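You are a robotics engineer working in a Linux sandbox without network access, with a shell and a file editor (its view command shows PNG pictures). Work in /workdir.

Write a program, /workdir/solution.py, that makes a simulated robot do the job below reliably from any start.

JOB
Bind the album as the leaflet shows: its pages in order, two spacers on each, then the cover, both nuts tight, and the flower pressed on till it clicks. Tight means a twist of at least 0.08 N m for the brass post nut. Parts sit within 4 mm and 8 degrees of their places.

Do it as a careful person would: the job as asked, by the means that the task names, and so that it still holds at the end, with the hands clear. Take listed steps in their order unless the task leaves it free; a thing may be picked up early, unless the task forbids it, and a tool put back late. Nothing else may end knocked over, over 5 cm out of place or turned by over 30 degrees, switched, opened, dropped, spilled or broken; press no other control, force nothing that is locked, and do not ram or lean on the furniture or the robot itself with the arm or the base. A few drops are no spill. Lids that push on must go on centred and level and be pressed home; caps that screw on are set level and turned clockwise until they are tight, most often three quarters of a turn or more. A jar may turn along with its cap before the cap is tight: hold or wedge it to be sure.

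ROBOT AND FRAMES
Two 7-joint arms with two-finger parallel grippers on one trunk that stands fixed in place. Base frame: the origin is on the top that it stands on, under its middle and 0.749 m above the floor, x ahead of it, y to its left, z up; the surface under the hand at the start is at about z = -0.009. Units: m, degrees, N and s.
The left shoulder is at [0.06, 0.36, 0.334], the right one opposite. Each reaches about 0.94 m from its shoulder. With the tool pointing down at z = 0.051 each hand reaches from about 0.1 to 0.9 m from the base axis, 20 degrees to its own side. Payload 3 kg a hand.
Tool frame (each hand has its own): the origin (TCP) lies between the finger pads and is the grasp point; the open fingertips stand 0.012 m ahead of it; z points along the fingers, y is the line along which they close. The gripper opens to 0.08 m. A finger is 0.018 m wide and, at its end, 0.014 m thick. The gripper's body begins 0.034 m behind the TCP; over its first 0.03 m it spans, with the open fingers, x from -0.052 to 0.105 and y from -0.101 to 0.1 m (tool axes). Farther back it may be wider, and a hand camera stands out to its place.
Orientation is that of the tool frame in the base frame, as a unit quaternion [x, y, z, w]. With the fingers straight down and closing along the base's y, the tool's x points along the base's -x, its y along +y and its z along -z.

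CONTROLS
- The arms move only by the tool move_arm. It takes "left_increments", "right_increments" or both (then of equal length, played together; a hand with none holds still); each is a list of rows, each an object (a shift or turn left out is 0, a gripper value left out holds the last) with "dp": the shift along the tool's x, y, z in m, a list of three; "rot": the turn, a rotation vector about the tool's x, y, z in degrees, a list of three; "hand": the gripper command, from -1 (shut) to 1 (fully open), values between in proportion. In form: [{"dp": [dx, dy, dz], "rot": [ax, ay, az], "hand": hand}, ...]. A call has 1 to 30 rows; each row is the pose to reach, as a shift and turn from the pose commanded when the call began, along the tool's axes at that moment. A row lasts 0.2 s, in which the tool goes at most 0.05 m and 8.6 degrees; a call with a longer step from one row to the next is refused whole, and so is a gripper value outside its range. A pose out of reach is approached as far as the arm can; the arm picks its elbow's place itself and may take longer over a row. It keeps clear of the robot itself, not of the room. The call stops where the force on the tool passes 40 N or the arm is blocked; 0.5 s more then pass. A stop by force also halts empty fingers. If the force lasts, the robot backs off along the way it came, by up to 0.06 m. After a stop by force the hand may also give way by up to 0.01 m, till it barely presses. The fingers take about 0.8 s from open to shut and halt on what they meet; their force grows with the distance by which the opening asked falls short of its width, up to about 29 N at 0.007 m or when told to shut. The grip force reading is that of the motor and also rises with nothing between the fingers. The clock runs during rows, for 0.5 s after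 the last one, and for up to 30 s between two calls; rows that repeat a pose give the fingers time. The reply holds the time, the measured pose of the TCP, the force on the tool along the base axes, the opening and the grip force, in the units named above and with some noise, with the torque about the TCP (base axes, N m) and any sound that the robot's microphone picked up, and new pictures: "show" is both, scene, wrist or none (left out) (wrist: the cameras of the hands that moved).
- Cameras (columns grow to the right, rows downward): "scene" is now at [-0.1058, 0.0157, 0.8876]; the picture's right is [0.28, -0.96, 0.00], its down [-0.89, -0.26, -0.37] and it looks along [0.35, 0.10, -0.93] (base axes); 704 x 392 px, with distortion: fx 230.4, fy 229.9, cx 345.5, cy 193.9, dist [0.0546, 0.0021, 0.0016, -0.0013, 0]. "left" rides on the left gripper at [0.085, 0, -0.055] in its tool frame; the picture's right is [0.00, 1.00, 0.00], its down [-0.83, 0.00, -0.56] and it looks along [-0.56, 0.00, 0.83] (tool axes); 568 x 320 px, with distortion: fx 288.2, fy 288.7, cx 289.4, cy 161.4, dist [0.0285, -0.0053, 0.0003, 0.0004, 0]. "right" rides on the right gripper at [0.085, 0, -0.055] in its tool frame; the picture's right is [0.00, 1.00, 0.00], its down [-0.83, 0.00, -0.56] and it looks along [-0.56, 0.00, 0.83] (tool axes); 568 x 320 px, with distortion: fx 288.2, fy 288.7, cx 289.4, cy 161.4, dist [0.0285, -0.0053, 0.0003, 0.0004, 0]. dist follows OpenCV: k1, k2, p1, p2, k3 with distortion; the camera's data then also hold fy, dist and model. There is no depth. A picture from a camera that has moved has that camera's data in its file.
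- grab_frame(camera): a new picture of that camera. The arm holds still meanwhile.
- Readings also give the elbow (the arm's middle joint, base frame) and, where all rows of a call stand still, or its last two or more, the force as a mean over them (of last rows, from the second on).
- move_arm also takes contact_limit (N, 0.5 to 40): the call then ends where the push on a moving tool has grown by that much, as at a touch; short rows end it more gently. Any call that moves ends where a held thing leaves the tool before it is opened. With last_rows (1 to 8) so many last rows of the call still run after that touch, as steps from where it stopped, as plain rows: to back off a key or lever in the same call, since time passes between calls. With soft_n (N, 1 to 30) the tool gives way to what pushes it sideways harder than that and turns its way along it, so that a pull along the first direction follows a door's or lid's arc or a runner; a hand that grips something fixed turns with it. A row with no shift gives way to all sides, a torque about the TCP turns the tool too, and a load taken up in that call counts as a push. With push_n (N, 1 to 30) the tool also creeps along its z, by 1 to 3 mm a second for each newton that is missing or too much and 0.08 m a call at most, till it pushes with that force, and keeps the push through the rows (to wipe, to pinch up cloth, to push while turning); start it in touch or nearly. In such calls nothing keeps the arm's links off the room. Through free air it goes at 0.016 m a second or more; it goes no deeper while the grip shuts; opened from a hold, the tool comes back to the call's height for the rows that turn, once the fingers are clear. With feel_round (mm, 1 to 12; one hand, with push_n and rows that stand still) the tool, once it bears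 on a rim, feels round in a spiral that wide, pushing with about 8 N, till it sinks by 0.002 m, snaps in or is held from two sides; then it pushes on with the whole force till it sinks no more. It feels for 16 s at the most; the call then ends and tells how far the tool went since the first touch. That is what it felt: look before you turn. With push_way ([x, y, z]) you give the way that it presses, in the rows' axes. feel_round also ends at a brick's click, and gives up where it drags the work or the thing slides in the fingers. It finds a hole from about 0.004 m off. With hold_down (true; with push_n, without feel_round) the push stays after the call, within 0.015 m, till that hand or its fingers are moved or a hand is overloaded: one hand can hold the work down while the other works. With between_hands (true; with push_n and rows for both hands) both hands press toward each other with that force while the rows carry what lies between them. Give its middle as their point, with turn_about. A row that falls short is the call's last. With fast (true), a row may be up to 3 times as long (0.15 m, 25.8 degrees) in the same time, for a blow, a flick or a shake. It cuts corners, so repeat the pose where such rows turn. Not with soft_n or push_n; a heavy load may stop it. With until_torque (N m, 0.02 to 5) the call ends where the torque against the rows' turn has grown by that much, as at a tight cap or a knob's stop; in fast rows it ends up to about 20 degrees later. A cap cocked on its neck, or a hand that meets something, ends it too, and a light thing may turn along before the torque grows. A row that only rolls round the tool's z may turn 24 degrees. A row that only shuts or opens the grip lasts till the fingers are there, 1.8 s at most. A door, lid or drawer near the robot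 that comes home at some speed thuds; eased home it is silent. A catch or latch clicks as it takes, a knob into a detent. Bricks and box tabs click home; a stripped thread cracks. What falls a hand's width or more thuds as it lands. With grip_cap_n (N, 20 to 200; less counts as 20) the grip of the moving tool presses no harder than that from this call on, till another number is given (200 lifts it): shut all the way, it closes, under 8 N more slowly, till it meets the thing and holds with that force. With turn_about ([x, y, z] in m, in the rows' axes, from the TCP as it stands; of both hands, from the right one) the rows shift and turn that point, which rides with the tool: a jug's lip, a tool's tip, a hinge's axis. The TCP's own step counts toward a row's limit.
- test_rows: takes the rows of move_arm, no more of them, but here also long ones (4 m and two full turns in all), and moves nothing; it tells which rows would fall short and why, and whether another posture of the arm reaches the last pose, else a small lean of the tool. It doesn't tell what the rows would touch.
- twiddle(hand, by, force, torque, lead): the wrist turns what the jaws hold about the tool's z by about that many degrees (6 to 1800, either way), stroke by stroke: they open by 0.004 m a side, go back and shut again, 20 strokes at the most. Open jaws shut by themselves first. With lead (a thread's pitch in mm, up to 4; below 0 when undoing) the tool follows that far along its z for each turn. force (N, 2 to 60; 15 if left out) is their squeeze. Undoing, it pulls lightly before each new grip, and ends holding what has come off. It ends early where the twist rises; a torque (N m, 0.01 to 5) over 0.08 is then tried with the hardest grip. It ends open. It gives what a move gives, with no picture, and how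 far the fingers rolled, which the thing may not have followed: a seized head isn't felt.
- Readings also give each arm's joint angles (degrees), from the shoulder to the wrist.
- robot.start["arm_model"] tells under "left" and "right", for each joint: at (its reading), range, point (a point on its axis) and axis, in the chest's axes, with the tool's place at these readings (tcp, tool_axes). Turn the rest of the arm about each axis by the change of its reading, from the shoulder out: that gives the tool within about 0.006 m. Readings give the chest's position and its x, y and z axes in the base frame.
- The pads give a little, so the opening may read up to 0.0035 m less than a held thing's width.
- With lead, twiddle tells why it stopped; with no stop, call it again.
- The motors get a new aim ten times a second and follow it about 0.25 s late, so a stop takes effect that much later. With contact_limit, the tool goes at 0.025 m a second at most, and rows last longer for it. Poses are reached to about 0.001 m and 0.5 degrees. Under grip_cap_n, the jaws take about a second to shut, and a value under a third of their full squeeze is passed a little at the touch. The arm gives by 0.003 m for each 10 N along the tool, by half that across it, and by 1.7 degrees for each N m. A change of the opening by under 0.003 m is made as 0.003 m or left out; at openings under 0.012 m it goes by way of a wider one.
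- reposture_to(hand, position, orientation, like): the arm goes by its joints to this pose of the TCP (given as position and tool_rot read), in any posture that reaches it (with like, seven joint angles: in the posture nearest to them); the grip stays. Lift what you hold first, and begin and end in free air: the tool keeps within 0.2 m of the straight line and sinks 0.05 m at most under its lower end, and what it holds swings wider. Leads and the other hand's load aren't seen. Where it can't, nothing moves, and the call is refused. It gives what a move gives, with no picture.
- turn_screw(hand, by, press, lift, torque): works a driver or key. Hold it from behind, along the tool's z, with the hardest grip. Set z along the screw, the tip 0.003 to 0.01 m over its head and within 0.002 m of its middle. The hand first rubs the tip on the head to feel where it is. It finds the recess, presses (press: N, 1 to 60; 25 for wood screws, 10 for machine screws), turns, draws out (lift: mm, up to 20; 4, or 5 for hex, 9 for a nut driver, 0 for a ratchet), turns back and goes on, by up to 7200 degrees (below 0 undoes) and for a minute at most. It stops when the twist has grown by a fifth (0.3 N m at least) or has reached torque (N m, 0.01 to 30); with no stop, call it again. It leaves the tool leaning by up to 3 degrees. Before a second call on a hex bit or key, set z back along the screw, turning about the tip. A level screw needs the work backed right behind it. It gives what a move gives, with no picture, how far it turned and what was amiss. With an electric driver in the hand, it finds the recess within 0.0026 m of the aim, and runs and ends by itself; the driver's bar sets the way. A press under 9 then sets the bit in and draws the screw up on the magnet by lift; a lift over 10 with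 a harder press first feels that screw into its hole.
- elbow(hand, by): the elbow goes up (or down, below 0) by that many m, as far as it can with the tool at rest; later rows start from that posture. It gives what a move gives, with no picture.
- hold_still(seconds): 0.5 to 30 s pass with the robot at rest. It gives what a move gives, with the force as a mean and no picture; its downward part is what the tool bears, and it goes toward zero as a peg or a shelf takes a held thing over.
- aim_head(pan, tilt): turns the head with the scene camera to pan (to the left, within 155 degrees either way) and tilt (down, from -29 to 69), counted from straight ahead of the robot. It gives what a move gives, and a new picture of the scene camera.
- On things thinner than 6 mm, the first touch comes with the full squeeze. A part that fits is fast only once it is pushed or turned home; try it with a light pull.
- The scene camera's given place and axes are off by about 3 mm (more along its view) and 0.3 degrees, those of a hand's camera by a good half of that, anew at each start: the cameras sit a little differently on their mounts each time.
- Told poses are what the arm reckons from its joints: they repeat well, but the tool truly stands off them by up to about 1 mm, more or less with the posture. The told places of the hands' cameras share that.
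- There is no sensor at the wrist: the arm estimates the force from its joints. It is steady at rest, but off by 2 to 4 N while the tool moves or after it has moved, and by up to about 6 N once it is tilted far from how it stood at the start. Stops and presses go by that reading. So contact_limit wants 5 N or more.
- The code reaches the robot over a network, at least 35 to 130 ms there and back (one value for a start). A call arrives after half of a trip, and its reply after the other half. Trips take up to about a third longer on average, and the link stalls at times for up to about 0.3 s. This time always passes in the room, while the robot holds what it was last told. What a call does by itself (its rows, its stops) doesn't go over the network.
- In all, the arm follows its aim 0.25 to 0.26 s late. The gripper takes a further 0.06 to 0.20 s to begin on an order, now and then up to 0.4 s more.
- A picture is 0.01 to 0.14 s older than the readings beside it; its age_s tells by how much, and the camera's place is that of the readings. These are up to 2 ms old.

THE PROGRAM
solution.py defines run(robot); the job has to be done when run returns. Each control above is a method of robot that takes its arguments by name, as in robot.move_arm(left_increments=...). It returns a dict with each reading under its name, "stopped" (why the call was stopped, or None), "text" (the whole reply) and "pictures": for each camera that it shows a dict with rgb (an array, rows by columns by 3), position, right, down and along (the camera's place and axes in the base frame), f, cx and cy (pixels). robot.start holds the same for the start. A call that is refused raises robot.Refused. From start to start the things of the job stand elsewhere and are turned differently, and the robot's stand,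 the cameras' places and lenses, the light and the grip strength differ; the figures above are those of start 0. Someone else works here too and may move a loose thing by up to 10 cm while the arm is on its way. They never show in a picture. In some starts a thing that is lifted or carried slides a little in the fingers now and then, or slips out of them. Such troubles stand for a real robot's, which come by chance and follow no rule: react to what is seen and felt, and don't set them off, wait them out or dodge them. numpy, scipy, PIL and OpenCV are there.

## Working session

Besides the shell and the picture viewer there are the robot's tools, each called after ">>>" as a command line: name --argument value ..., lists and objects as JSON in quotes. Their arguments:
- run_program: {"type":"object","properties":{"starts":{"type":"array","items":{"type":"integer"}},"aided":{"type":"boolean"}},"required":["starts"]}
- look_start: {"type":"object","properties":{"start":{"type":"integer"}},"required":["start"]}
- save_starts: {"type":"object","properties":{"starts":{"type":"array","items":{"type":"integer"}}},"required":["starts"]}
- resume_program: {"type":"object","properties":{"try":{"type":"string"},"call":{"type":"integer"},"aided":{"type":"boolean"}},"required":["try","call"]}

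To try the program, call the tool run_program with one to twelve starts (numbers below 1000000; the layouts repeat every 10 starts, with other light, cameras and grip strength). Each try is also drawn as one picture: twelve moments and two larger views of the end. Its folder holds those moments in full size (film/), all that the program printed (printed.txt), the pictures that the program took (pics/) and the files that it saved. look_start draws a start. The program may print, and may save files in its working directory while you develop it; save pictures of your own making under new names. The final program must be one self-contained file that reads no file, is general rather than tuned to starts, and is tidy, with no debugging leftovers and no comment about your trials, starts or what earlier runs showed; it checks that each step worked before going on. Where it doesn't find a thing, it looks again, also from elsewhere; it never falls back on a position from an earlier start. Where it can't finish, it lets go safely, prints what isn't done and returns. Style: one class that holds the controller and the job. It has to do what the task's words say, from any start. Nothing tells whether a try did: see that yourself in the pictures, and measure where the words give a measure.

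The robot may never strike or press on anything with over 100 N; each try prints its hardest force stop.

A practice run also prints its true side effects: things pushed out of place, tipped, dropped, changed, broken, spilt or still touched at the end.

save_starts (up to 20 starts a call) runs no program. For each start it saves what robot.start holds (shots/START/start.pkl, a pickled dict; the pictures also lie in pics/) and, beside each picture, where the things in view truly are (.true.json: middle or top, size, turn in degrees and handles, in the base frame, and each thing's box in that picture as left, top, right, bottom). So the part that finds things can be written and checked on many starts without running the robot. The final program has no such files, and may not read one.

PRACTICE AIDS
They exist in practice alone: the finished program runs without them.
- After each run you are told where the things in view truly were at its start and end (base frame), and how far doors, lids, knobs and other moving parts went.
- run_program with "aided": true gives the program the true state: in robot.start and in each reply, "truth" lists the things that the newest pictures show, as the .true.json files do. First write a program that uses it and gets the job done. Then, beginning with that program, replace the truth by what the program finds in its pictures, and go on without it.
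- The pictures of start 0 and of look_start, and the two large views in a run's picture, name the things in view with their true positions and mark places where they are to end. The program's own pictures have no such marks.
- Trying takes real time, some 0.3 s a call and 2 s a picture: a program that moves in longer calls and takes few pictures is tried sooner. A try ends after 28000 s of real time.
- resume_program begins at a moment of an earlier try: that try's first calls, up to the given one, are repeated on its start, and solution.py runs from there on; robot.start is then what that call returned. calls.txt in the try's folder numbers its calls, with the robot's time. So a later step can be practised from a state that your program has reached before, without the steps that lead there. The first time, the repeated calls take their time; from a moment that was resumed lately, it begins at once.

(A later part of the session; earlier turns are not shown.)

View /workdir/v/a.png

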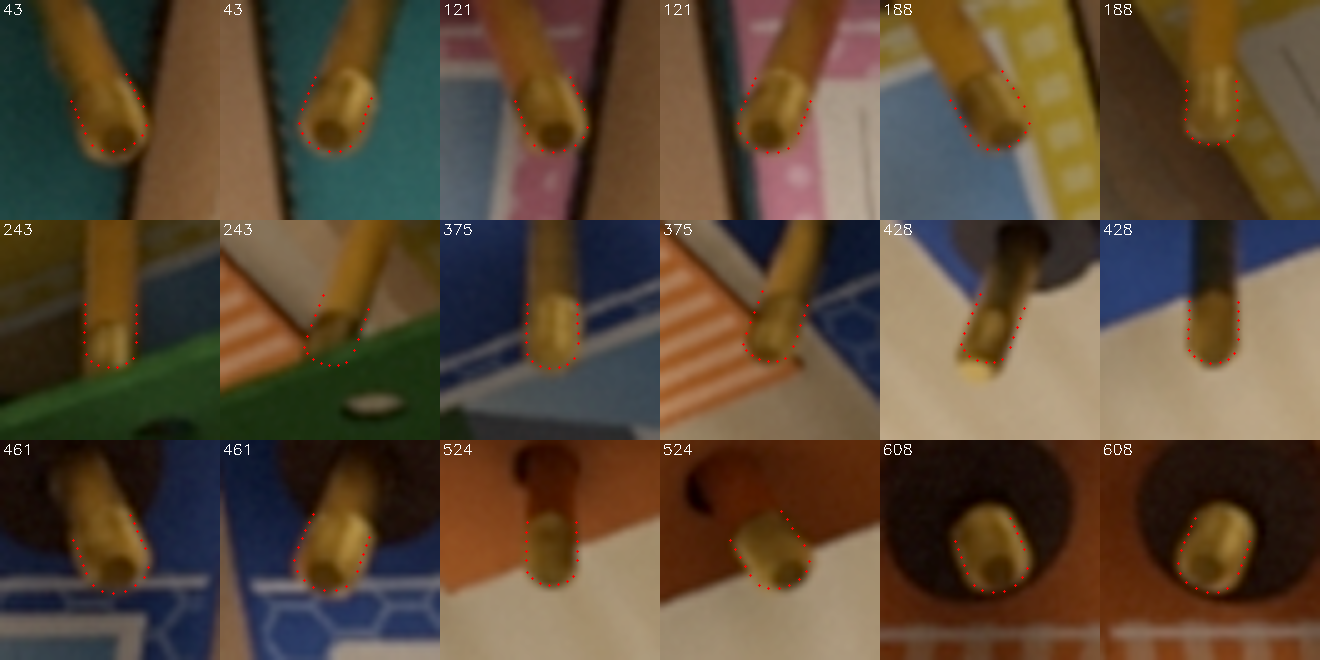

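```bash
cd /workdir && ls . src dev runs && cat mk.sh && cat src/a_head.py src/b_kit.py
```

```text
.:
dev
lg
mk.sh
pics
pp
runs
shots
solution.py
src
start0
v

dev:
base.py
dbg.py
dbg2.py
dbg3.py
dbg4.py
fing.py
fing2.py
geo.py
geo2.py
kin.py
ls1.py
mock.py
plan_view.py
stats.py
sv.py
sv2.py
sv3.py
t8.py
ta.py
truth.pkl
tv.py
tv1.py
tv2.py
tv3.py
tv4.py
tv5.py
tv6.py
tv7.py
tv8.py
u.py
w.py
w1.py
wrap.py

runs:
002_start1
003_start0
003_start1
003_start2
003_start3
003_start4
003_start5
003_start6
003_start7
003_start8
003_start9
004_start5
005_start5
006_start1
007_start10
007_start11
007_start12
007_start13
007_start14
007_start15
007_start16
007_start17
007_start18
007_start19
008_start2
008_start7
009_start10
009_start2
010_start21
010_start25

src:
a_head.py
b_kit.py
c_vis.py
d_arm.py
e_hold.py
f_job.py
#!/bin/bash
# mk.sh final | dev [extra files]
cd /workdir; cat src/[a-f]_*.py > solution.py
if [ "$1" = dev ]; then shift; cat dev/wrap.py "$@" >> solution.py; fi
python -c "import ast;ast.parse(open('solution.py').read())"; wc -l solution.py
"""Binds the post album: five pages with two spacers on each, the cover, two nuts and the flower.

Lengths are in metres and angles in degrees. The pose of a thing is (x, y, z, yaw, pitch) of the
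middle of its underside in the base frame.
"""
import heapq
import itertools
from types import SimpleNamespace

import cv2
import numpy as np
from scipy.spatial.transform import Rotation

# ---------------------------------------------------------------------------- the album kit

PAGES = ('pink', 'yellow', 'green', 'blue', 'orange')  # in the leaflet's order
SHEETS = PAGES + ('cover',)
SMALL_PARTS = ('spacer', 'nut', 'flower')
SIZE = {**{page: (0.126, 0.086, 0.002) for page in PAGES},
        'cover': (0.13, 0.09, 0.003), 'board': (0.13, 0.09, 0.003),
        'spacer': (0.016, 0.016, 0.008), 'nut': (0.022, 0.022, 0.011), 'flower': (0.0276, 0.0276, 0.009)}
LAYER = SIZE['pink'][2] + SIZE['spacer'][2]

# Places on a sheet or the board, from its middle; rectangles are (x0, x1, y0, y1).
HOLES = np.array([(-0.052, 0.026, 0), (-0.052, -0.026, 0)])
STUD = np.array([0.041, -0.021, SIZE['cover'][2]])
PHOTO = (-0.032, 0.027, -0.0091, 0.0357)
CAPTION = (-0.029, 0.023, -0.035, -0.0165)
CHIP = (0.033, 0.055, -0.011, 0.011)
LABEL = (-0.008, 0.044, 0.011, 0.029)
HANDLE_HEIGHT = 0.008  # of a page's wooden chip and of the cover's label
HOLE_RADIUS, PIN_RADIUS, PETAL_RADIUS, HEART_RADIUS = 0.00325, 0.0024, 0.0047, 0.0044
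CHAMFER = 0.001  # at the tips of the posts and the stud
STUD_HEIGHT = 0.004
BOARD_FACE, POST_TOP = 0.009, 0.068  # above the table
COVER_FACE = BOARD_FACE + len(PAGES) * LAYER + SIZE['cover'][2]
FULL_PILE = COVER_FACE + HANDLE_HEIGHT
JIG = (0.154, 0.134, 0.016)
LEAFLET = (0.42, 0.193, 0.265)
LEAFLET_RUN = 0.153  # how far the top of its face stands behind the foot

# Redness and yellowness, counted from those of pale wood.
WOOD = np.array([0.13, 0.24], np.float32)
COLOURS = {'pink': (0.38, -0.32), 'yellow': (0.12, 0.66), 'green': (-0.72, 0.5), 'blue': (-0.45, -0.87),
           'orange': (0.62, 0.33), 'cover': (-0.8, -0.21), 'board': (-0.83, -0.21)}


# ---------------------------------------------------------------------------- geometry

def rot_z(angle):
    c, s = np.cos(np.radians(angle)), np.sin(np.radians(angle))
    o = np.zeros_like(c)
    return np.stack([c, -s, o, s, c, o, o, o, o + 1], -1).reshape(np.shape(c) + (3, 3))


def rot_y(angle):
    c, s = np.cos(np.radians(angle)), np.sin(np.radians(angle))
    o = np.zeros_like(c)
    return np.stack([c, o, s, o, o + 1, o, -s, o, c], -1).reshape(np.shape(c) + (3, 3))


def wrap(angle, period=360):
    return (angle + period / 2) % period - period / 2


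def heading(vector):
    return np.degrees(np.arctan2(vector[1], vector[0]))


def length(vectors):
    return np.linalg.norm(vectors, axis=-1)


def up(height):
    return np.array([0, 0, height], float)


def axes_of(pose):
    return rot_z(pose[..., 3]) @ rot_y(pose[..., 4])


def on(pose, points):
    """Where points of a thing are when it has this pose."""
    return pose[:3] + np.asarray(points) @ axes_of(pose).T


def shifted(pose, point):
    """The pose of a point of a thing."""
    return np.r_[on(pose, point), pose[3:]]


def block(pose, size, rounding=0.0):
    """A solid that stands on the pose: a box, or with rounding an upright cylinder."""
    half = np.array(size, float) / 2
    return on(pose, up(half[2])), axes_of(pose), half - (rounding, rounding, 0), rounding


def distance_to(blocks, points):
    """From each point to the nearest of the solids; 0 inside of one."""
    nearest = np.full(np.shape(points)[:-1], np.inf)
    for middle, axes, half, rounding in blocks:
        out = np.maximum(np.abs((points - middle) @ axes) - half, 0)
        nearest = np.minimum(nearest, np.hypot(np.maximum(length(out[..., :2]) - rounding, 0), out[..., 2]))
    return nearest


def blocks_of(kind, pose):
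    if kind in SMALL_PARTS:
        return [block(pose, SIZE[kind], SIZE[kind][0] / 2)]
    size = (0.052, 0.018, HANDLE_HEIGHT) if kind == 'cover' else (0.027, 0.027, HANDLE_HEIGHT)
    return [block(pose, SIZE[kind]), block(shifted(pose, handle_of(kind)), size)]


def handle_of(kind):
    """The foot of what the fingers take, in the thing's own frame."""
    if kind in SMALL_PARTS:
        return np.zeros(3)
    x0, x1, y0, y1 = LABEL if kind == 'cover' else CHIP
    return np.array([(x0 + x1) / 2, (y0 + y1) / 2, SIZE[kind][2]])


def underside(kind):
    """Points spread over the underside of a thing."""
    long, wide, _ = SIZE[kind]
    return np.array(list(itertools.product(np.linspace(-long / 2, long / 2, 2 + int(long / 0.02)),
                                           np.linspace(-wide / 2, wide / 2, 2 + int(wide / 0.02)), [0])))


def surroundings(board, leaflet):
    """Solids for the leaflet, for all that is behind it and for the workplaces to either side."""
    wide, deep, high = LEAFLET
    slope = np.degrees(np.arctan2(LEAFLET_RUN, high))
    face = shifted(leaflet, (0, -deep / 2 - 0.002, 0)) + (0, 0, 0, 90, slope)
    solids = [block(shifted(face, (deep / 2, 0, 0)), (deep, wide, np.hypot(high, LEAFLET_RUN))),
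              block(shifted(leaflet, (0, deep / 2 + 0.12, 0)), (3, 0.2, 1.2))]
    for side in (-1, 1):
        solids += [block(shifted(board, (side * 1.13, 0, 0)), (1, 2, 0.07)),
                   block(shifted(board, (side * 1.2, 0.48, 0)), (1, 1, 0.28))]
    return solids
```

```bash
cd /workdir && cat src/c_vis.py
```

```text
# ---------------------------------------------------------------------------- outlines
# An outline has one row for each point: its place (3), the normal that points away from the
# thing's colour (3), and how much lower the edge is seen where that side faces the camera.

def line_edge(start, end, normal, count, drop=0.0):
    return np.c_[np.linspace(start, end, count + 2)[1:-1], np.tile([*normal, drop], (count, 1))]


def box_edge(rectangle, z, drop=0.0, sense=1):
    x0, x1, y0, y1 = rectangle
    along, across = int((x1 - x0) / 0.004), int((y1 - y0) / 0.004)
    return np.vstack([line_edge((x0, y0, z), (x1, y0, z), (0, -sense, 0), along, drop),
                      line_edge((x0, y1, z), (x1, y1, z), (0, sense, 0), along, drop),
                      line_edge((x0, y0, z), (x0, y1, z), (-sense, 0, 0), across, drop),
                      line_edge((x1, y0, z), (x1, y1, z), (sense, 0, 0), across, drop)])


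def round_edge(middle, radius, drop=0.0, sense=1, angles=range(0, 360, 12)):
    outward = rot_z(np.array(angles, float))[:, :, 0]
    return np.c_[middle + radius * outward, sense * outward, np.full(len(outward), drop)]


def outline_of(kind):
    long, wide, high = SIZE[kind]
    if kind == 'flower':
        return np.vstack([round_edge(rot_z(petal) @ (long / 2 - PETAL_RADIUS, 0, high), PETAL_RADIUS, high,
                                     angles=range(petal - 60, petal + 61, 30)) for petal in range(0, 360, 60)])
    if kind in SMALL_PARTS:
        return round_edge(up(high), long / 2, high)
    edges = [box_edge((-long / 2, long / 2, -wide / 2, wide / 2), high, high)]
    if kind in SHEETS:
        edges += [round_edge(hole + up(high), HOLE_RADIUS, high, -1, range(0, 360, 30)) for hole in HOLES]
    if kind in PAGES:
        edges += [box_edge(PHOTO, high, sense=-1), box_edge(CAPTION, high, sense=-1)]
    return np.vstack(edges)


def leaflet_outline():
    wide, deep, high = LEAFLET
    side, foot, rise = np.array([wide / 2, 0, 0]), np.array([0, -deep / 2, 0]), np.array([0, LEAFLET_RUN, high])
    return np.vstack([line_edge(foot - side, foot + side, -rise / length(rise), 24),
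                      line_edge(foot + rise - side, foot + rise + side, rise / length(rise), 24),
                      line_edge(foot - side, foot + rise - side, (-1, 0, 0), 18),
                      line_edge(foot + side, foot + rise + side, (1, 0, 0), 18)])


def fingertip_outline():
    """The far and the inner edge of each dark pad of the open gripper, in the tool frame."""
    return np.vstack([edge for side in (-1, 1) for edge in (
        line_edge((0.0085, 0.041 * side, 0.0095), (0.0085, 0.049 * side, 0.0095), (0.65, 0, 0.76), 6),
        line_edge((-0.0037, 0.04 * side, 0.0125), (-0.0057, 0.04 * side, 0.0095), (0, -side, 0), 6))])


def pin_outline(height, bearing):
    """A post or the stud from its tip down, for a camera that looks along the bearing."""
    sides = [rot_z(bearing + turn)[:, 0] for turn in (-90, 90)]
    return np.vstack([line_edge(PIN_RADIUS * side - up(CHAMFER), PIN_RADIUS * side - up(height), side, 10)
                      for side in sides]
                     + [round_edge(-up(CHAMFER), PIN_RADIUS, angles=bearing + np.linspace(-70, 70, 14))])


# ---------------------------------------------------------------------------- pictures

CAMERA_PLACE = np.array([0.0852, 0, -0.0554])
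CAMERA_AXES = np.array([(0, 1, 0), (-0.827, 0, -0.5622), (-0.5622, 0, 0.827)])
FINGER = np.array([(x, y, z) for x in (-0.011, 0.011)
                   for y, z in ((-0.001, 0.012), (0.015, 0.012), (-0.001, -0.01), (0.031, -0.026), (0.01, -0.034))])


def project(view, points):
    """The pixels of points; those far outside the field of view get (-1, -1)."""
    local = (np.asarray(points) - view.position).astype(np.float32) @ view.axes.T.astype(np.float32)
    depth = np.maximum(local[..., 2], 1e-3)
    x, y = local[..., 0] / depth, local[..., 1] / depth
    k1, k2, p1, p2, k3 = view.distortion
    r2 = np.minimum(x * x + y * y, 4)
    gain = 1 + r2 * (k1 + r2 * (k2 + r2 * k3))
    pixels = np.stack([view.f * (x * gain + 2 * p1 * x * y + p2 * (r2 + 2 * x * x)) + view.cx,
                       view.fy * (y * gain + p1 * (r2 + 2 * y * y) + 2 * p2 * x * y) + view.cy], -1)
    return np.where((r2 < 4)[..., None], pixels, -1).astype(np.float32)


def sample(view, image, points):
    """The values of an image at a two-dimensional array of points; NaN where they aren't seen."""
    return cv2.remap(image, project(view, points), None, cv2.INTER_LINEAR, borderValue=(np.nan,) * 4)


def make_view(picture, gap=None, mount_error=(0, 0, 0)):
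    """A picture as tones (log brightness, redness, yellowness), with its camera.

    For a hand's camera, gap is the opening of the fingers, which are blanked out."""
    rgb = cv2.GaussianBlur(np.asarray(picture['rgb'], np.float32), (0, 0), 0.6) + 6
    mean = rgb.mean(2, keepdims=True)
    view = SimpleNamespace(
        tones=np.dstack([np.log(mean), -np.diff(rgb) / mean - WOOD]),
        position=np.array(picture['position'], float),
        axes=np.array([picture['right'], picture['down'], picture['along']], float),
        f=picture['f'], fy=picture.get('fy', picture['f']), cx=picture['cx'], cy=picture['cy'],
        distortion=[float(k) for k in picture.get('dist', [0] * 5)])
    view.tool_axes = view.axes.T @ CAMERA_AXES
    view.tcp = view.position - view.tool_axes @ CAMERA_PLACE
    view.position = view.position + view.tool_axes @ mount_error
    for side in (-1, 1) if gap is not None else ():
        corners = view.tcp + ((FINGER + (0, gap / 2, 0)) * (1, side, 1)) @ view.tool_axes.T
        cv2.fillConvexPoly(view.tones, cv2.convexHull(project(view, corners).round().astype(int)), (np.nan,) * 3)
    return view


def likeness(tones, kind):
    """An image that is higher on a thing of this kind than around it."""
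    light, red, yellow = np.moveaxis(tones, -1, 0)
    if kind in COLOURS:
        a, b = (float(c) for c in COLOURS[kind] / np.sum(np.square(COLOURS[kind])))
        return np.clip(a * red + b * yellow - np.abs(a * yellow - b * red), 0, 1)
    if kind == 'spacer':
        return 1.5 * red - light - 2 * np.maximum(yellow - 0.15, 0)
    if kind == 'nut':
        return 2 * yellow + 3 * np.maximum(light - 5.2, 0)
    if kind in ('flower', 'leaflet'):
        return light - 3 * np.hypot(red + 0.08, yellow + 0.16)
    if kind == 'finger':
        return -np.exp(light) / 250
    return 0.7 * tones  # shiny brass takes any colour, so every change counts


def contrasts(view, image, outline, poses, reach):
    """For each pose and each point of an outline, the image just inside less the image just outside."""
    turn = axes_of(poses).transpose(0, 2, 1)
    points, normals = poses[:, None, :3] + outline[:, :3] @ turn, outline[:, 3:6] @ turn
    facing = np.sum(normals * (view.position - points), -1) > 0
    points = points - (facing * outline[:, 6])[..., None] * turn[:, None, 2]
    step = sample(view, image, points - reach * normals) - sample(view, image, points + reach * normals)
    return length(step) if image.ndim == 3 else step


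def fit(views, kind, outline, pose, spread):
    """The pose near the given one at which the outline lies best on edges of that kind.

    Also gives the contrast that is found there at each point of the outline."""
    images = [likeness(view.tones, kind) for view in views]
    pixel = np.mean([length(pose[:3] - view.position) / view.f for view in views])

    def steps(poses, reach):
        return np.hstack([contrasts(view, image, outline, poses, reach) for view, image in zip(views, images)])

    dice = np.random.default_rng(0)
    lever = np.radians(length(outline[:, :2]).max()) / 2
    scatter = np.diag(np.square(spread))
    for _ in range(14):
        poses = dice.multivariate_normal(pose, scatter, 250, check_valid='ignore')
        doubt = np.max(np.sqrt(np.diag(scatter)) * (1, 1, 0.5, lever, lever))
        score = np.nansum(np.tanh(2 * steps(poses, np.clip(doubt, 1.2 * pixel, 8 * pixel))), 1)
        best = poses[np.argsort(-score)[:25]]
        scatter = 0.7 * (best - pose).T @ (best - pose) / len(best) + 0.3 * scatter
        pose = best.mean(0)
    return pose, steps(pose[None], 2 * pixel)[0]


def support(steps, least):
    """The share of an outline's visible points that have an edge; nothing if most of it is hidden."""
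    seen = steps[~np.isnan(steps)]
    return np.mean(seen > least) if len(seen) > 0.3 * len(steps) else 0.0


def top_view(view, z, cell):
    """The level plane at height z that a camera sees steeply enough: its points and their tones."""
    reach = 1.7 * (view.position[2] - z)
    steps = np.arange(-reach, reach, cell)
    points = np.stack(np.meshgrid(view.position[0] + steps, view.position[1] + steps, z), -1)[:, :, 0]
    tones = sample(view, view.tones, points)
    tones[length(points[..., :2] - view.position[:2]) > reach] = np.nan
    x, y, wide, high = cv2.boundingRect(np.isfinite(tones[..., 0]).astype(np.uint8))
    return points[y:y + high + 1, x:x + wide + 1], tones[y:y + high + 1, x:x + wide + 1]


def peaks(image, apart, least, most):
    """Rows and columns of the highest local peaks of an image."""
    image = image.copy()
    for _ in range(most):
        _, value, _, (column, row) = cv2.minMaxLoc(image)
        if value < least:
            return
        yield row, column
        cv2.circle(image, (column, row), int(apart), least - 1, -1)


def sheet_stencil(kind, yaw, cell, half):
    """Weights that add up to 1 on a sheet's colour and to -1 where it can't be."""
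    steps = np.arange(-half, half + 1) * cell
    x, y, _ = np.moveaxis(np.stack(np.meshgrid(steps, steps, 0), -1)[:, :, 0] @ rot_z(yaw), -1, 0)

    def within(x0, x1, y0, y1, rim=0.0):
        return (x > x0 - rim) & (x < x1 + rim) & (y > y0 - rim) & (y < y1 + rim)

    long, wide, _ = SIZE[kind]
    border = (-long / 2, long / 2, -wide / 2, wide / 2)
    coloured, plain = within(*border), [within(*border, 0.009) & ~within(*border)]
    if kind in PAGES:
        plain.append(within(*CAPTION) | within(*CHIP))
        coloured &= ~within(*PHOTO)
    elif kind == 'cover':
        plain.append(within(*LABEL))
    coloured &= ~plain[-1]
    return (coloured / coloured.sum() - np.mean([part / part.sum() for part in plain], 0)).astype(np.float32)


def find_sheets(view, kinds, z):
    """Yields (kind, pose, score) for the sheets of these kinds that seem to lie at height z."""
    cell, half, room = 0.003, 31, 50
    points, tones = top_view(view, z + SIZE['cover'][2], cell)
    for kind in kinds:
        image = np.pad(np.nan_to_num(np.clip(2.5 * likeness(tones, kind) - 0.4, 0, 1), nan=0.2), room,
                       constant_values=0.2)
        for row, column in peaks(cv2.blur(image, (25, 25))[room:-room, room:-room], 25, 0.25, 3):
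            patch = image[row:row + 2 * room + 1, column:column + 2 * room + 1]
            matches = {yaw: cv2.minMaxLoc(cv2.matchTemplate(patch, sheet_stencil(kind, yaw, cell, half), cv2.TM_CCORR))
                       for yaw in range(-180, 180, 6)}
            yaw = max(matches, key=lambda turn: matches[turn][1])
            _, match, _, corner = matches[yaw]
            if match < 0.35:
                continue
            rough = np.r_[points[row, column, :2] + (np.array(corner) + half - room) * cell, z, yaw, 0]
            pose, score = judge(view, kind, rough)
            yield kind, pose, match * score


def judge(view, kind, rough, doubt=0.002):
    """The pose of a thing near a rough one, and how much it looks like its kind there (0 to 1)."""
    outline = outline_of(kind)
    turn = {'spacer': 0, 'nut': 0, 'flower': 15}.get(kind, 2.5)
    pose, steps = fit([view], kind, outline, rough, (doubt, doubt, 0, turn, 0))
    if kind not in SMALL_PARTS or not support(steps, 0.1):
        return pose, support(steps, 0.1)
    wide, _, high = SIZE[kind]
    face, heart = (sample(view, view.tones, on(pose, round_edge(up(high), radius)[None, :, :3]))[0]
                   for radius in (0.33 * wide, 0.001))
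    light, red, yellow = np.median(face[np.isfinite(face[:, 0])], 0) if np.isfinite(face).any() else face[0]
    spot = np.median(heart, 0) - (light, red, yellow)
    coloured = {'spacer': 0 < red < 0.6 and -0.2 < yellow < 0.25 and spot[0] < 0.3,
                'nut': -0.2 < red < 0.6 and (yellow > 0.15 or light > 5.35) and np.abs(spot).max() < 0.15,
                'flower': -0.2 < red < 0.08 and -0.3 < yellow < 0.05 and spot[2] > 0.12}[kind]
    return pose, coloured * support(steps, max(0.12, 0.3 * np.nanmedian(steps)))


def find_small_parts(view, z, possible):
    """Yields (kind, pose, score) for the small parts that seem to lie at height z, where that is possible."""
    cell = 0.002
    points, tones = top_view(view, z + 0.005, cell)
    for kind in SMALL_PARTS:
        image = likeness(tones, kind)
        image = np.nan_to_num(image, nan=np.nanmedian(image))
        radius = SIZE[kind][0] / 2 / cell
        blurred = cv2.GaussianBlur(image, (0, 0), radius / 2.5)
        around = [np.roll(blurred, np.round(2 * radius * rot_z(turn)[:2, 0]).astype(int), (0, 1))
                  for turn in range(0, 360, 30)]
        for row, column in peaks(blurred - np.sort(around, 0)[-2], 2 * radius, 0.12, 40):
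            rough = np.r_[points[row, column, :2], z, 0, 0]
            if possible(rough[:3]):
                yield kind, *judge(view, kind, rough)


def merged(found):
    """One thing for each group of sightings at the same place, the surest first."""
    things = []
    for kind, pose, score in sorted((one for one in found if one[2] > 0.35), key=lambda one: -one[2]):
        same = [thing for thing in things if thing.kind == kind and length((thing.pose - pose)[:2]) < 0.8 * SIZE[kind][1]]
        if same:
            same[0].score += score
        else:
            things.append(SimpleNamespace(kind=kind, pose=pose, score=score))
    return sorted(things, key=lambda thing: -thing.score)


def agreement(views, kind, rough):
    """The pose of a small part by the nearest views that show it, and how well they all bear it out."""
    around = on(rough, 2 * outline_of(kind)[None, :, :3])
    views = sorted((view for view in views if np.isfinite(sample(view, view.tones, around)).all()),
                   key=lambda view: length(view.position - rough[:3]))
    views = [view for view in views[:4] if length((view.position - rough[:3])[:2]) < 1.7 * (view.position[2] - rough[2])]
    if not views:
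        return rough, 0.0
    pose, _ = fit(views, kind, outline_of(kind), rough, (0.001, 0.001, 0.001, 10 * (kind == 'flower'), 0))
    return np.r_[pose[:2], rough[2], pose[3:]], np.mean([judge(view, kind, pose, 0.0007)[1] for view in views])


def mount_error_of(pictures):
    """How far a hand's camera sits from its told place, in tool axes, by the open fingers in its pictures."""
    errors = []
    for view in map(make_view, pictures):
        outline = fingertip_outline()
        outline[:, :3], outline[:, 3:6] = outline[:, :3] @ view.tool_axes.T, outline[:, 3:6] @ view.tool_axes.T
        pose, _ = fit([view], 'finger', outline, np.r_[view.tcp, 0, 0], (0.002, 0.002, 0.002, 0, 0))
        errors.append((view.tcp - pose[:3]) @ view.tool_axes)
    return np.median(errors, 0)
```

```bash
cd /workdir && cat src/d_arm.py src/e_hold.py
```

```text
# ---------------------------------------------------------------------------- the arms
# The figures are those of the right arm; the left one is its mirror image.

HANDS = ('left', 'right')
OTHER = {'left': 'right', 'right': 'left'}
MIRROR = {'left': np.diag([1.0, -1.0, 1.0]), 'right': np.eye(3)}
FOOT, SHOULDER = np.array([0.06, -0.36, 0]), np.array([0.06, -0.36, 0.334])
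UPPER_ARM, FOREARM, WRIST = np.array([(0.0825, 0, 0.316), (-0.0825, 0, 0.384), (-0.088, 0, 0.207)])
JOINT_ENDS = np.array([(-164, 164), (-99, 99), (-164, 164), (30, 174), (-164, 164), (-33, 130), (-209, 119)])
FINGERTIP, FINGER_HALF_WIDTH, PALM, FULL_GAP = 0.012, 0.009, 0.034, 0.08

# Balls that cover the arm: link, middle in the link's frame, radius. Link 7 is the tool.
BALLS = np.array(
    [(0, 0, 0, .01, .072), (0, 0, 0, .055, .066), (0, 0, 0, .1, .06), (0, -.06, 0, .07, .06),
     (0, -.09, .03, .02, .065), (0, -.09, -.03, .02, .065), (0, 0, .065, -.005, .032), (0, 0, -.065, -.005, .032),
     (1, 0, 0, -.19, .057), (1, 0, 0, -.15, .057), (1, 0, -.015, -.115, .057), (1, 0, -.05, -.06, .052),
     (1, 0, -.075, 0, .056), (1, 0, -.025, 0, .057),
     (2, 0, .025, 0, .057), (2, 0, .075, 0, .056), (2, 0, .05, .06, .052), (2, 0, .012, .12, .057),
     (2, 0, 0, .17, .057),
     (3, 0, 0, .216, .057), (3, .015, .015, .256, .052), (3, .0825, .06, .316, .052), (3, .0825, .02, .316, .052),
     (4, 0, -.02, 0, .052), (4, 0, -.06, 0, .052), (4, -.0825, 0, .095, .056), (4, -.07, -.015, .06, .052),
     (5, 0, 0, -.22, .054), (5, 0, .05, -.18, .04), (5, 0, .075, -.13, .032), (5, 0, .085, -.085, .034),
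     (5, 0, .09, -.045, .037), (5, 0, .08, 0, .05), (5, 0, .035, 0, .05), (5, 0, -.005, 0, .05),
     (6, -.088, 0, -.035, .047), (6, -.088, 0, .01, .047), (7, 0, 0, -.16, .046), (7, 0, 0, -.13, .046),
     (7, .09, 0, -.064, .025), (7, .06, 0, -.09, .015), (7, -.028, 0, -.065, .026), (7, 0, -.065, -.125, .028)]
    + [(7, 0, y, z, r) for y in (-.077, -.04, 0, .04, .077) for z, r in ((-.058, .025), (-.088, .028))]
    + [(7, 0, side * y, z, r) for side in (-1, 1) for y, z, r in ((.021, 0, .013), (.03, -.025, .016))])
LINK, RADIUS = BALLS[:, 0].astype(int), BALLS[:, 4]
SWINGING = (LINK >= 3) & ((LINK < 7) | (BALLS[:, 3] < -PALM))  # all that sweeps the room, but for the fingers
FEET = [block(np.r_[MIRROR[hand] @ FOOT - up(0.02), 0, 0], (0.15, 0.15, 0.4), 0.075) for hand in HANDS]
MAST = [block(np.array([0, 0, -0.01, 0, 0]), (0.108, 0.108, 0.065), 0.054),
        block(np.array([-0.045, 0, 0.05, 0, 0]), (0.17, 0.07, 0.07)),
        block(np.array([-0.025, 0, 0.12, 0, -7]), (0.05, 0.05, 0.68)),
        block(np.array([-0.12, 0, 0.78, 0, 0]), (0.2, 0.2, 0.2))]


def tool_axes(yaw, lean=0.0):
    """Fingers down with the camera looking along yaw; leaning turns the camera to look more steeply."""
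    return rot_z(yaw) @ rot_y(180 + lean)


def turn_between(start, end):
    """The rotation vector from one orientation to another, about the first one's axes."""
    return Rotation.from_matrix(np.swapaxes(start, -1, -2) @ end).as_rotvec(degrees=True)


def link_frames(hand, joints):
    """Origins and axes of the foot, the six links and the tool, for each row of joint angles."""
    joints = np.atleast_2d(joints)
    axes = [rot_z(np.zeros(len(joints)))]
    for number in range(7):
        axes.append(axes[-1] @ (rot_y if number % 2 else rot_z)(joints[:, number]))
    shoulder = axes[0] @ SHOULDER
    elbow = shoulder + axes[3] @ UPPER_ARM
    wrist = elbow + axes[4] @ FOREARM
    origins = [axes[0] @ FOOT, shoulder, shoulder, shoulder, elbow, wrist, wrist, wrist + axes[6] @ WRIST]
    return np.stack(origins, 1) @ MIRROR[hand], MIRROR[hand] @ np.stack(axes, 1) @ MIRROR[hand]


def ball_middles(hand, joints):
    origins, axes = link_frames(hand, joints)
    return origins[:, LINK] + np.einsum('nkij,kj->nki', axes[:, LINK], BALLS[:, 1:4] @ MIRROR[hand])


def least_gap(balls, some, other_balls, others):
    """For each posture, the least distance between two sets of balls."""
    first, second = balls[:, some], other_balls[:, others].transpose(0, 2, 1)
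    squares = np.sum(first ** 2, 2, keepdims=True) + np.sum(second ** 2, 1, keepdims=True) - 2 * first @ second
    return (np.sqrt(np.abs(squares)) - RADIUS[some, None] - RADIUS[others]).min((1, 2))


def joint_room(joints):
    """How far the joint that is nearest to an end is from it."""
    return np.minimum(joints - JOINT_ENDS[:, 0], JOINT_ENDS[:, 1] - joints).min(-1)


def awkwardness(joints):
    """A cost for a swung elbow, a stretched arm and joints near their ends."""
    return (np.abs(joints[..., 2]) / 100 + (joints[..., 2] / 55) ** 4 + np.abs(joints[..., 4]) / 30
            + np.maximum(0, 65 - joints[..., 3]) / 20 + np.maximum(0, 7 - joint_room(joints)) / 2)


def postures(hand, position, axes):
    """Joint angles that reach a pose of the tool, the least awkward first."""
    position, axes = MIRROR[hand] @ position, MIRROR[hand] @ axes @ MIRROR[hand]
    plain = heading(position - SHOULDER) - heading(np.cross(axes[:, 1], up(1)))
    q7 = np.arange(JOINT_ENDS[6, 0] - 1, JOINT_ENDS[6, 1], 3.0) + plain % 3
    frame6 = axes @ rot_z(-q7)
    reach = position - frame6 @ WRIST - SHOULDER
    upper, fore = length(UPPER_ARM), length(FOREARM)
    found = []
    with np.errstate(invalid='ignore'):
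        q4 = np.degrees(np.arccos((length(reach) ** 2 - upper ** 2 - fore ** 2) / (2 * upper * fore))
                        + np.arctan2(UPPER_ARM[0], UPPER_ARM[2]) - np.arctan2(FOREARM[0], FOREARM[2]))
        reach4, reach6 = rot_y(-q4) @ UPPER_ARM + FOREARM, np.einsum('nji,nj->ni', frame6, reach)
        for wrist_side, shoulder_side in itertools.product((1, -1), repeat=2):
            q6 = np.degrees(wrist_side * np.arccos(reach4[:, 2] / np.hypot(reach6[:, 0], reach6[:, 2]))
                            - np.arctan2(reach6[:, 0], reach6[:, 2]))
            q5 = wrap(heading(reach4.T) - heading(np.einsum('nij,nj->in', rot_y(q6), reach6)))
            frame3 = frame6 @ rot_y(-q6) @ rot_z(-q5) @ rot_y(-q4)
            q1 = heading(shoulder_side * frame3[:, :, 2].T)
            q2 = shoulder_side * np.degrees(np.arccos(frame3[:, 2, 2]))
            q3 = heading(shoulder_side * (frame3[:, 2] * (-1, 1, 1)).T)
            found.append(np.stack([q1, q2, q3, q4, q5, wrap(q6), q7], 1))
    found = np.vstack(found)
    found = found[joint_room(found) > 1.5]
    return found[np.argsort(awkwardness(found))]


def follow(hand, joints, position, axes):
    """Where these postures go when rows take the tool to a nearby pose: by the least joint motion."""
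    for _ in range(3):
        origins, frames = link_frames(hand, joints)
        hinges = np.stack([frames[:, k + 1, :, 1] if k % 2 else MIRROR[hand][1, 1] * frames[:, k + 1, :, 2]
                           for k in range(7)], 1)
        jacobian = np.dstack([np.cross(hinges, origins[:, 7:] - origins[:, 1:]), hinges])
        error = np.c_[position - origins[:, 7], Rotation.from_matrix(axes @ frames[:, 7].transpose(0, 2, 1)).as_rotvec()]
        joints = joints + np.degrees(np.einsum('ni,nij->nj', error, np.linalg.pinv(jacobian)))
    return joints


def ring_posture(hand, inward, radius, height, lean=0.0):
    """The plain posture with the tool at this bearing and distance from the arm's own foot."""
    yaw = inward * MIRROR[hand][1, 1]
    return postures(hand, MIRROR[hand] @ FOOT + rot_z(yaw) @ (radius, 0, height), tool_axes(yaw, lean))[0]


def stepping_stones(hand, ends):
    """Postures that may serve on the way between these two: plain ones, and others close to either end."""
    origins, axes = link_frames(hand, ends)
    bearings = heading((origins[:, 7] @ MIRROR[hand] - FOOT).T)
    rings = [ring_posture(hand, 0, radius, height) for radius in (0.35, 0.45) for height in (0.17, 0.34)]
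    stones = [np.r_[q1, ring[1:6], q7] for q1 in (*np.linspace(*bearings, 3), -20, 20)
              for ring in rings for q7 in ends[:, 6]]
    for end, position, turn, bearing in zip(ends, origins[:, 7], axes[:, 7], bearings):
        for shift in (up(0.08), *(rot_z(np.arange(0, 360, 60)) @ (0.08, 0, 0.04))):
            near = follow(hand, end[None], position + shift, turn)[0]
            halfway = (near + np.r_[bearing, rings[2][1:6], near[6]]) / 2
            stones += [near, follow(hand, halfway[None], position + 1.5 * shift, link_frames(hand, halfway)[1][0, 7])[0]]
    return np.array([stone for stone in stones if joint_room(stone) > 3])


# ---------------------------------------------------------------------------- holding things

# For each kind: its width between the fingers, and the turn after which they fit on it again.
GRIPS = {'pink': (0.024, 90), 'yellow': (0.028, 36), 'green': (0.028, 60), 'blue': (0.027, 30),
         'orange': (0.023, 90), 'cover': (0.018, 180), 'spacer': (0.016, 15), 'nut': (0.022, 15),
         'flower': (0.025, 60)}
TIP_ROOM = 0.0015  # under the fingertips while they hold a thing
SIDE_ROOM = 0.005  # between each open finger and the thing


def make_hold(hand, kind, turn=0, lean=0):
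    """A way to hold a thing; grip is its pose from the TCP of a tool that has this lean and no yaw."""
    corner = tool_axes(0, abs(lean)) @ (-FINGER_HALF_WIDTH, 0, FINGERTIP)  # the lowest one of a finger
    place = (min(corner[0], 0), 0, corner[2] - TIP_ROOM) - rot_z(turn) @ handle_of(kind)
    return SimpleNamespace(hand=hand, kind=kind, turn=turn, lean=lean, grip=np.r_[place, turn, 0])


def tool_for(hold, pose):
    """The tool's position and axes that put the held thing at this pose."""
    turn = axes_of(pose) @ axes_of(hold.grip).T
    return pose[:3] - turn @ hold.grip[:3], turn @ tool_axes(0, hold.lean)


def finger_points(gap):
    """Points on both fingers, in the tool frame."""
    one = np.vstack([FINGER, FINGER * (0, 1, 1)]) + (0, gap / 2, 0)
    return np.vstack([one, one * (1, -1, 1)])


def raised(pose, height):
    return pose + (0, 0, height, 0, 0)


def turned(pose, angle):
    return pose + (0, 0, 0, angle, 0)
```

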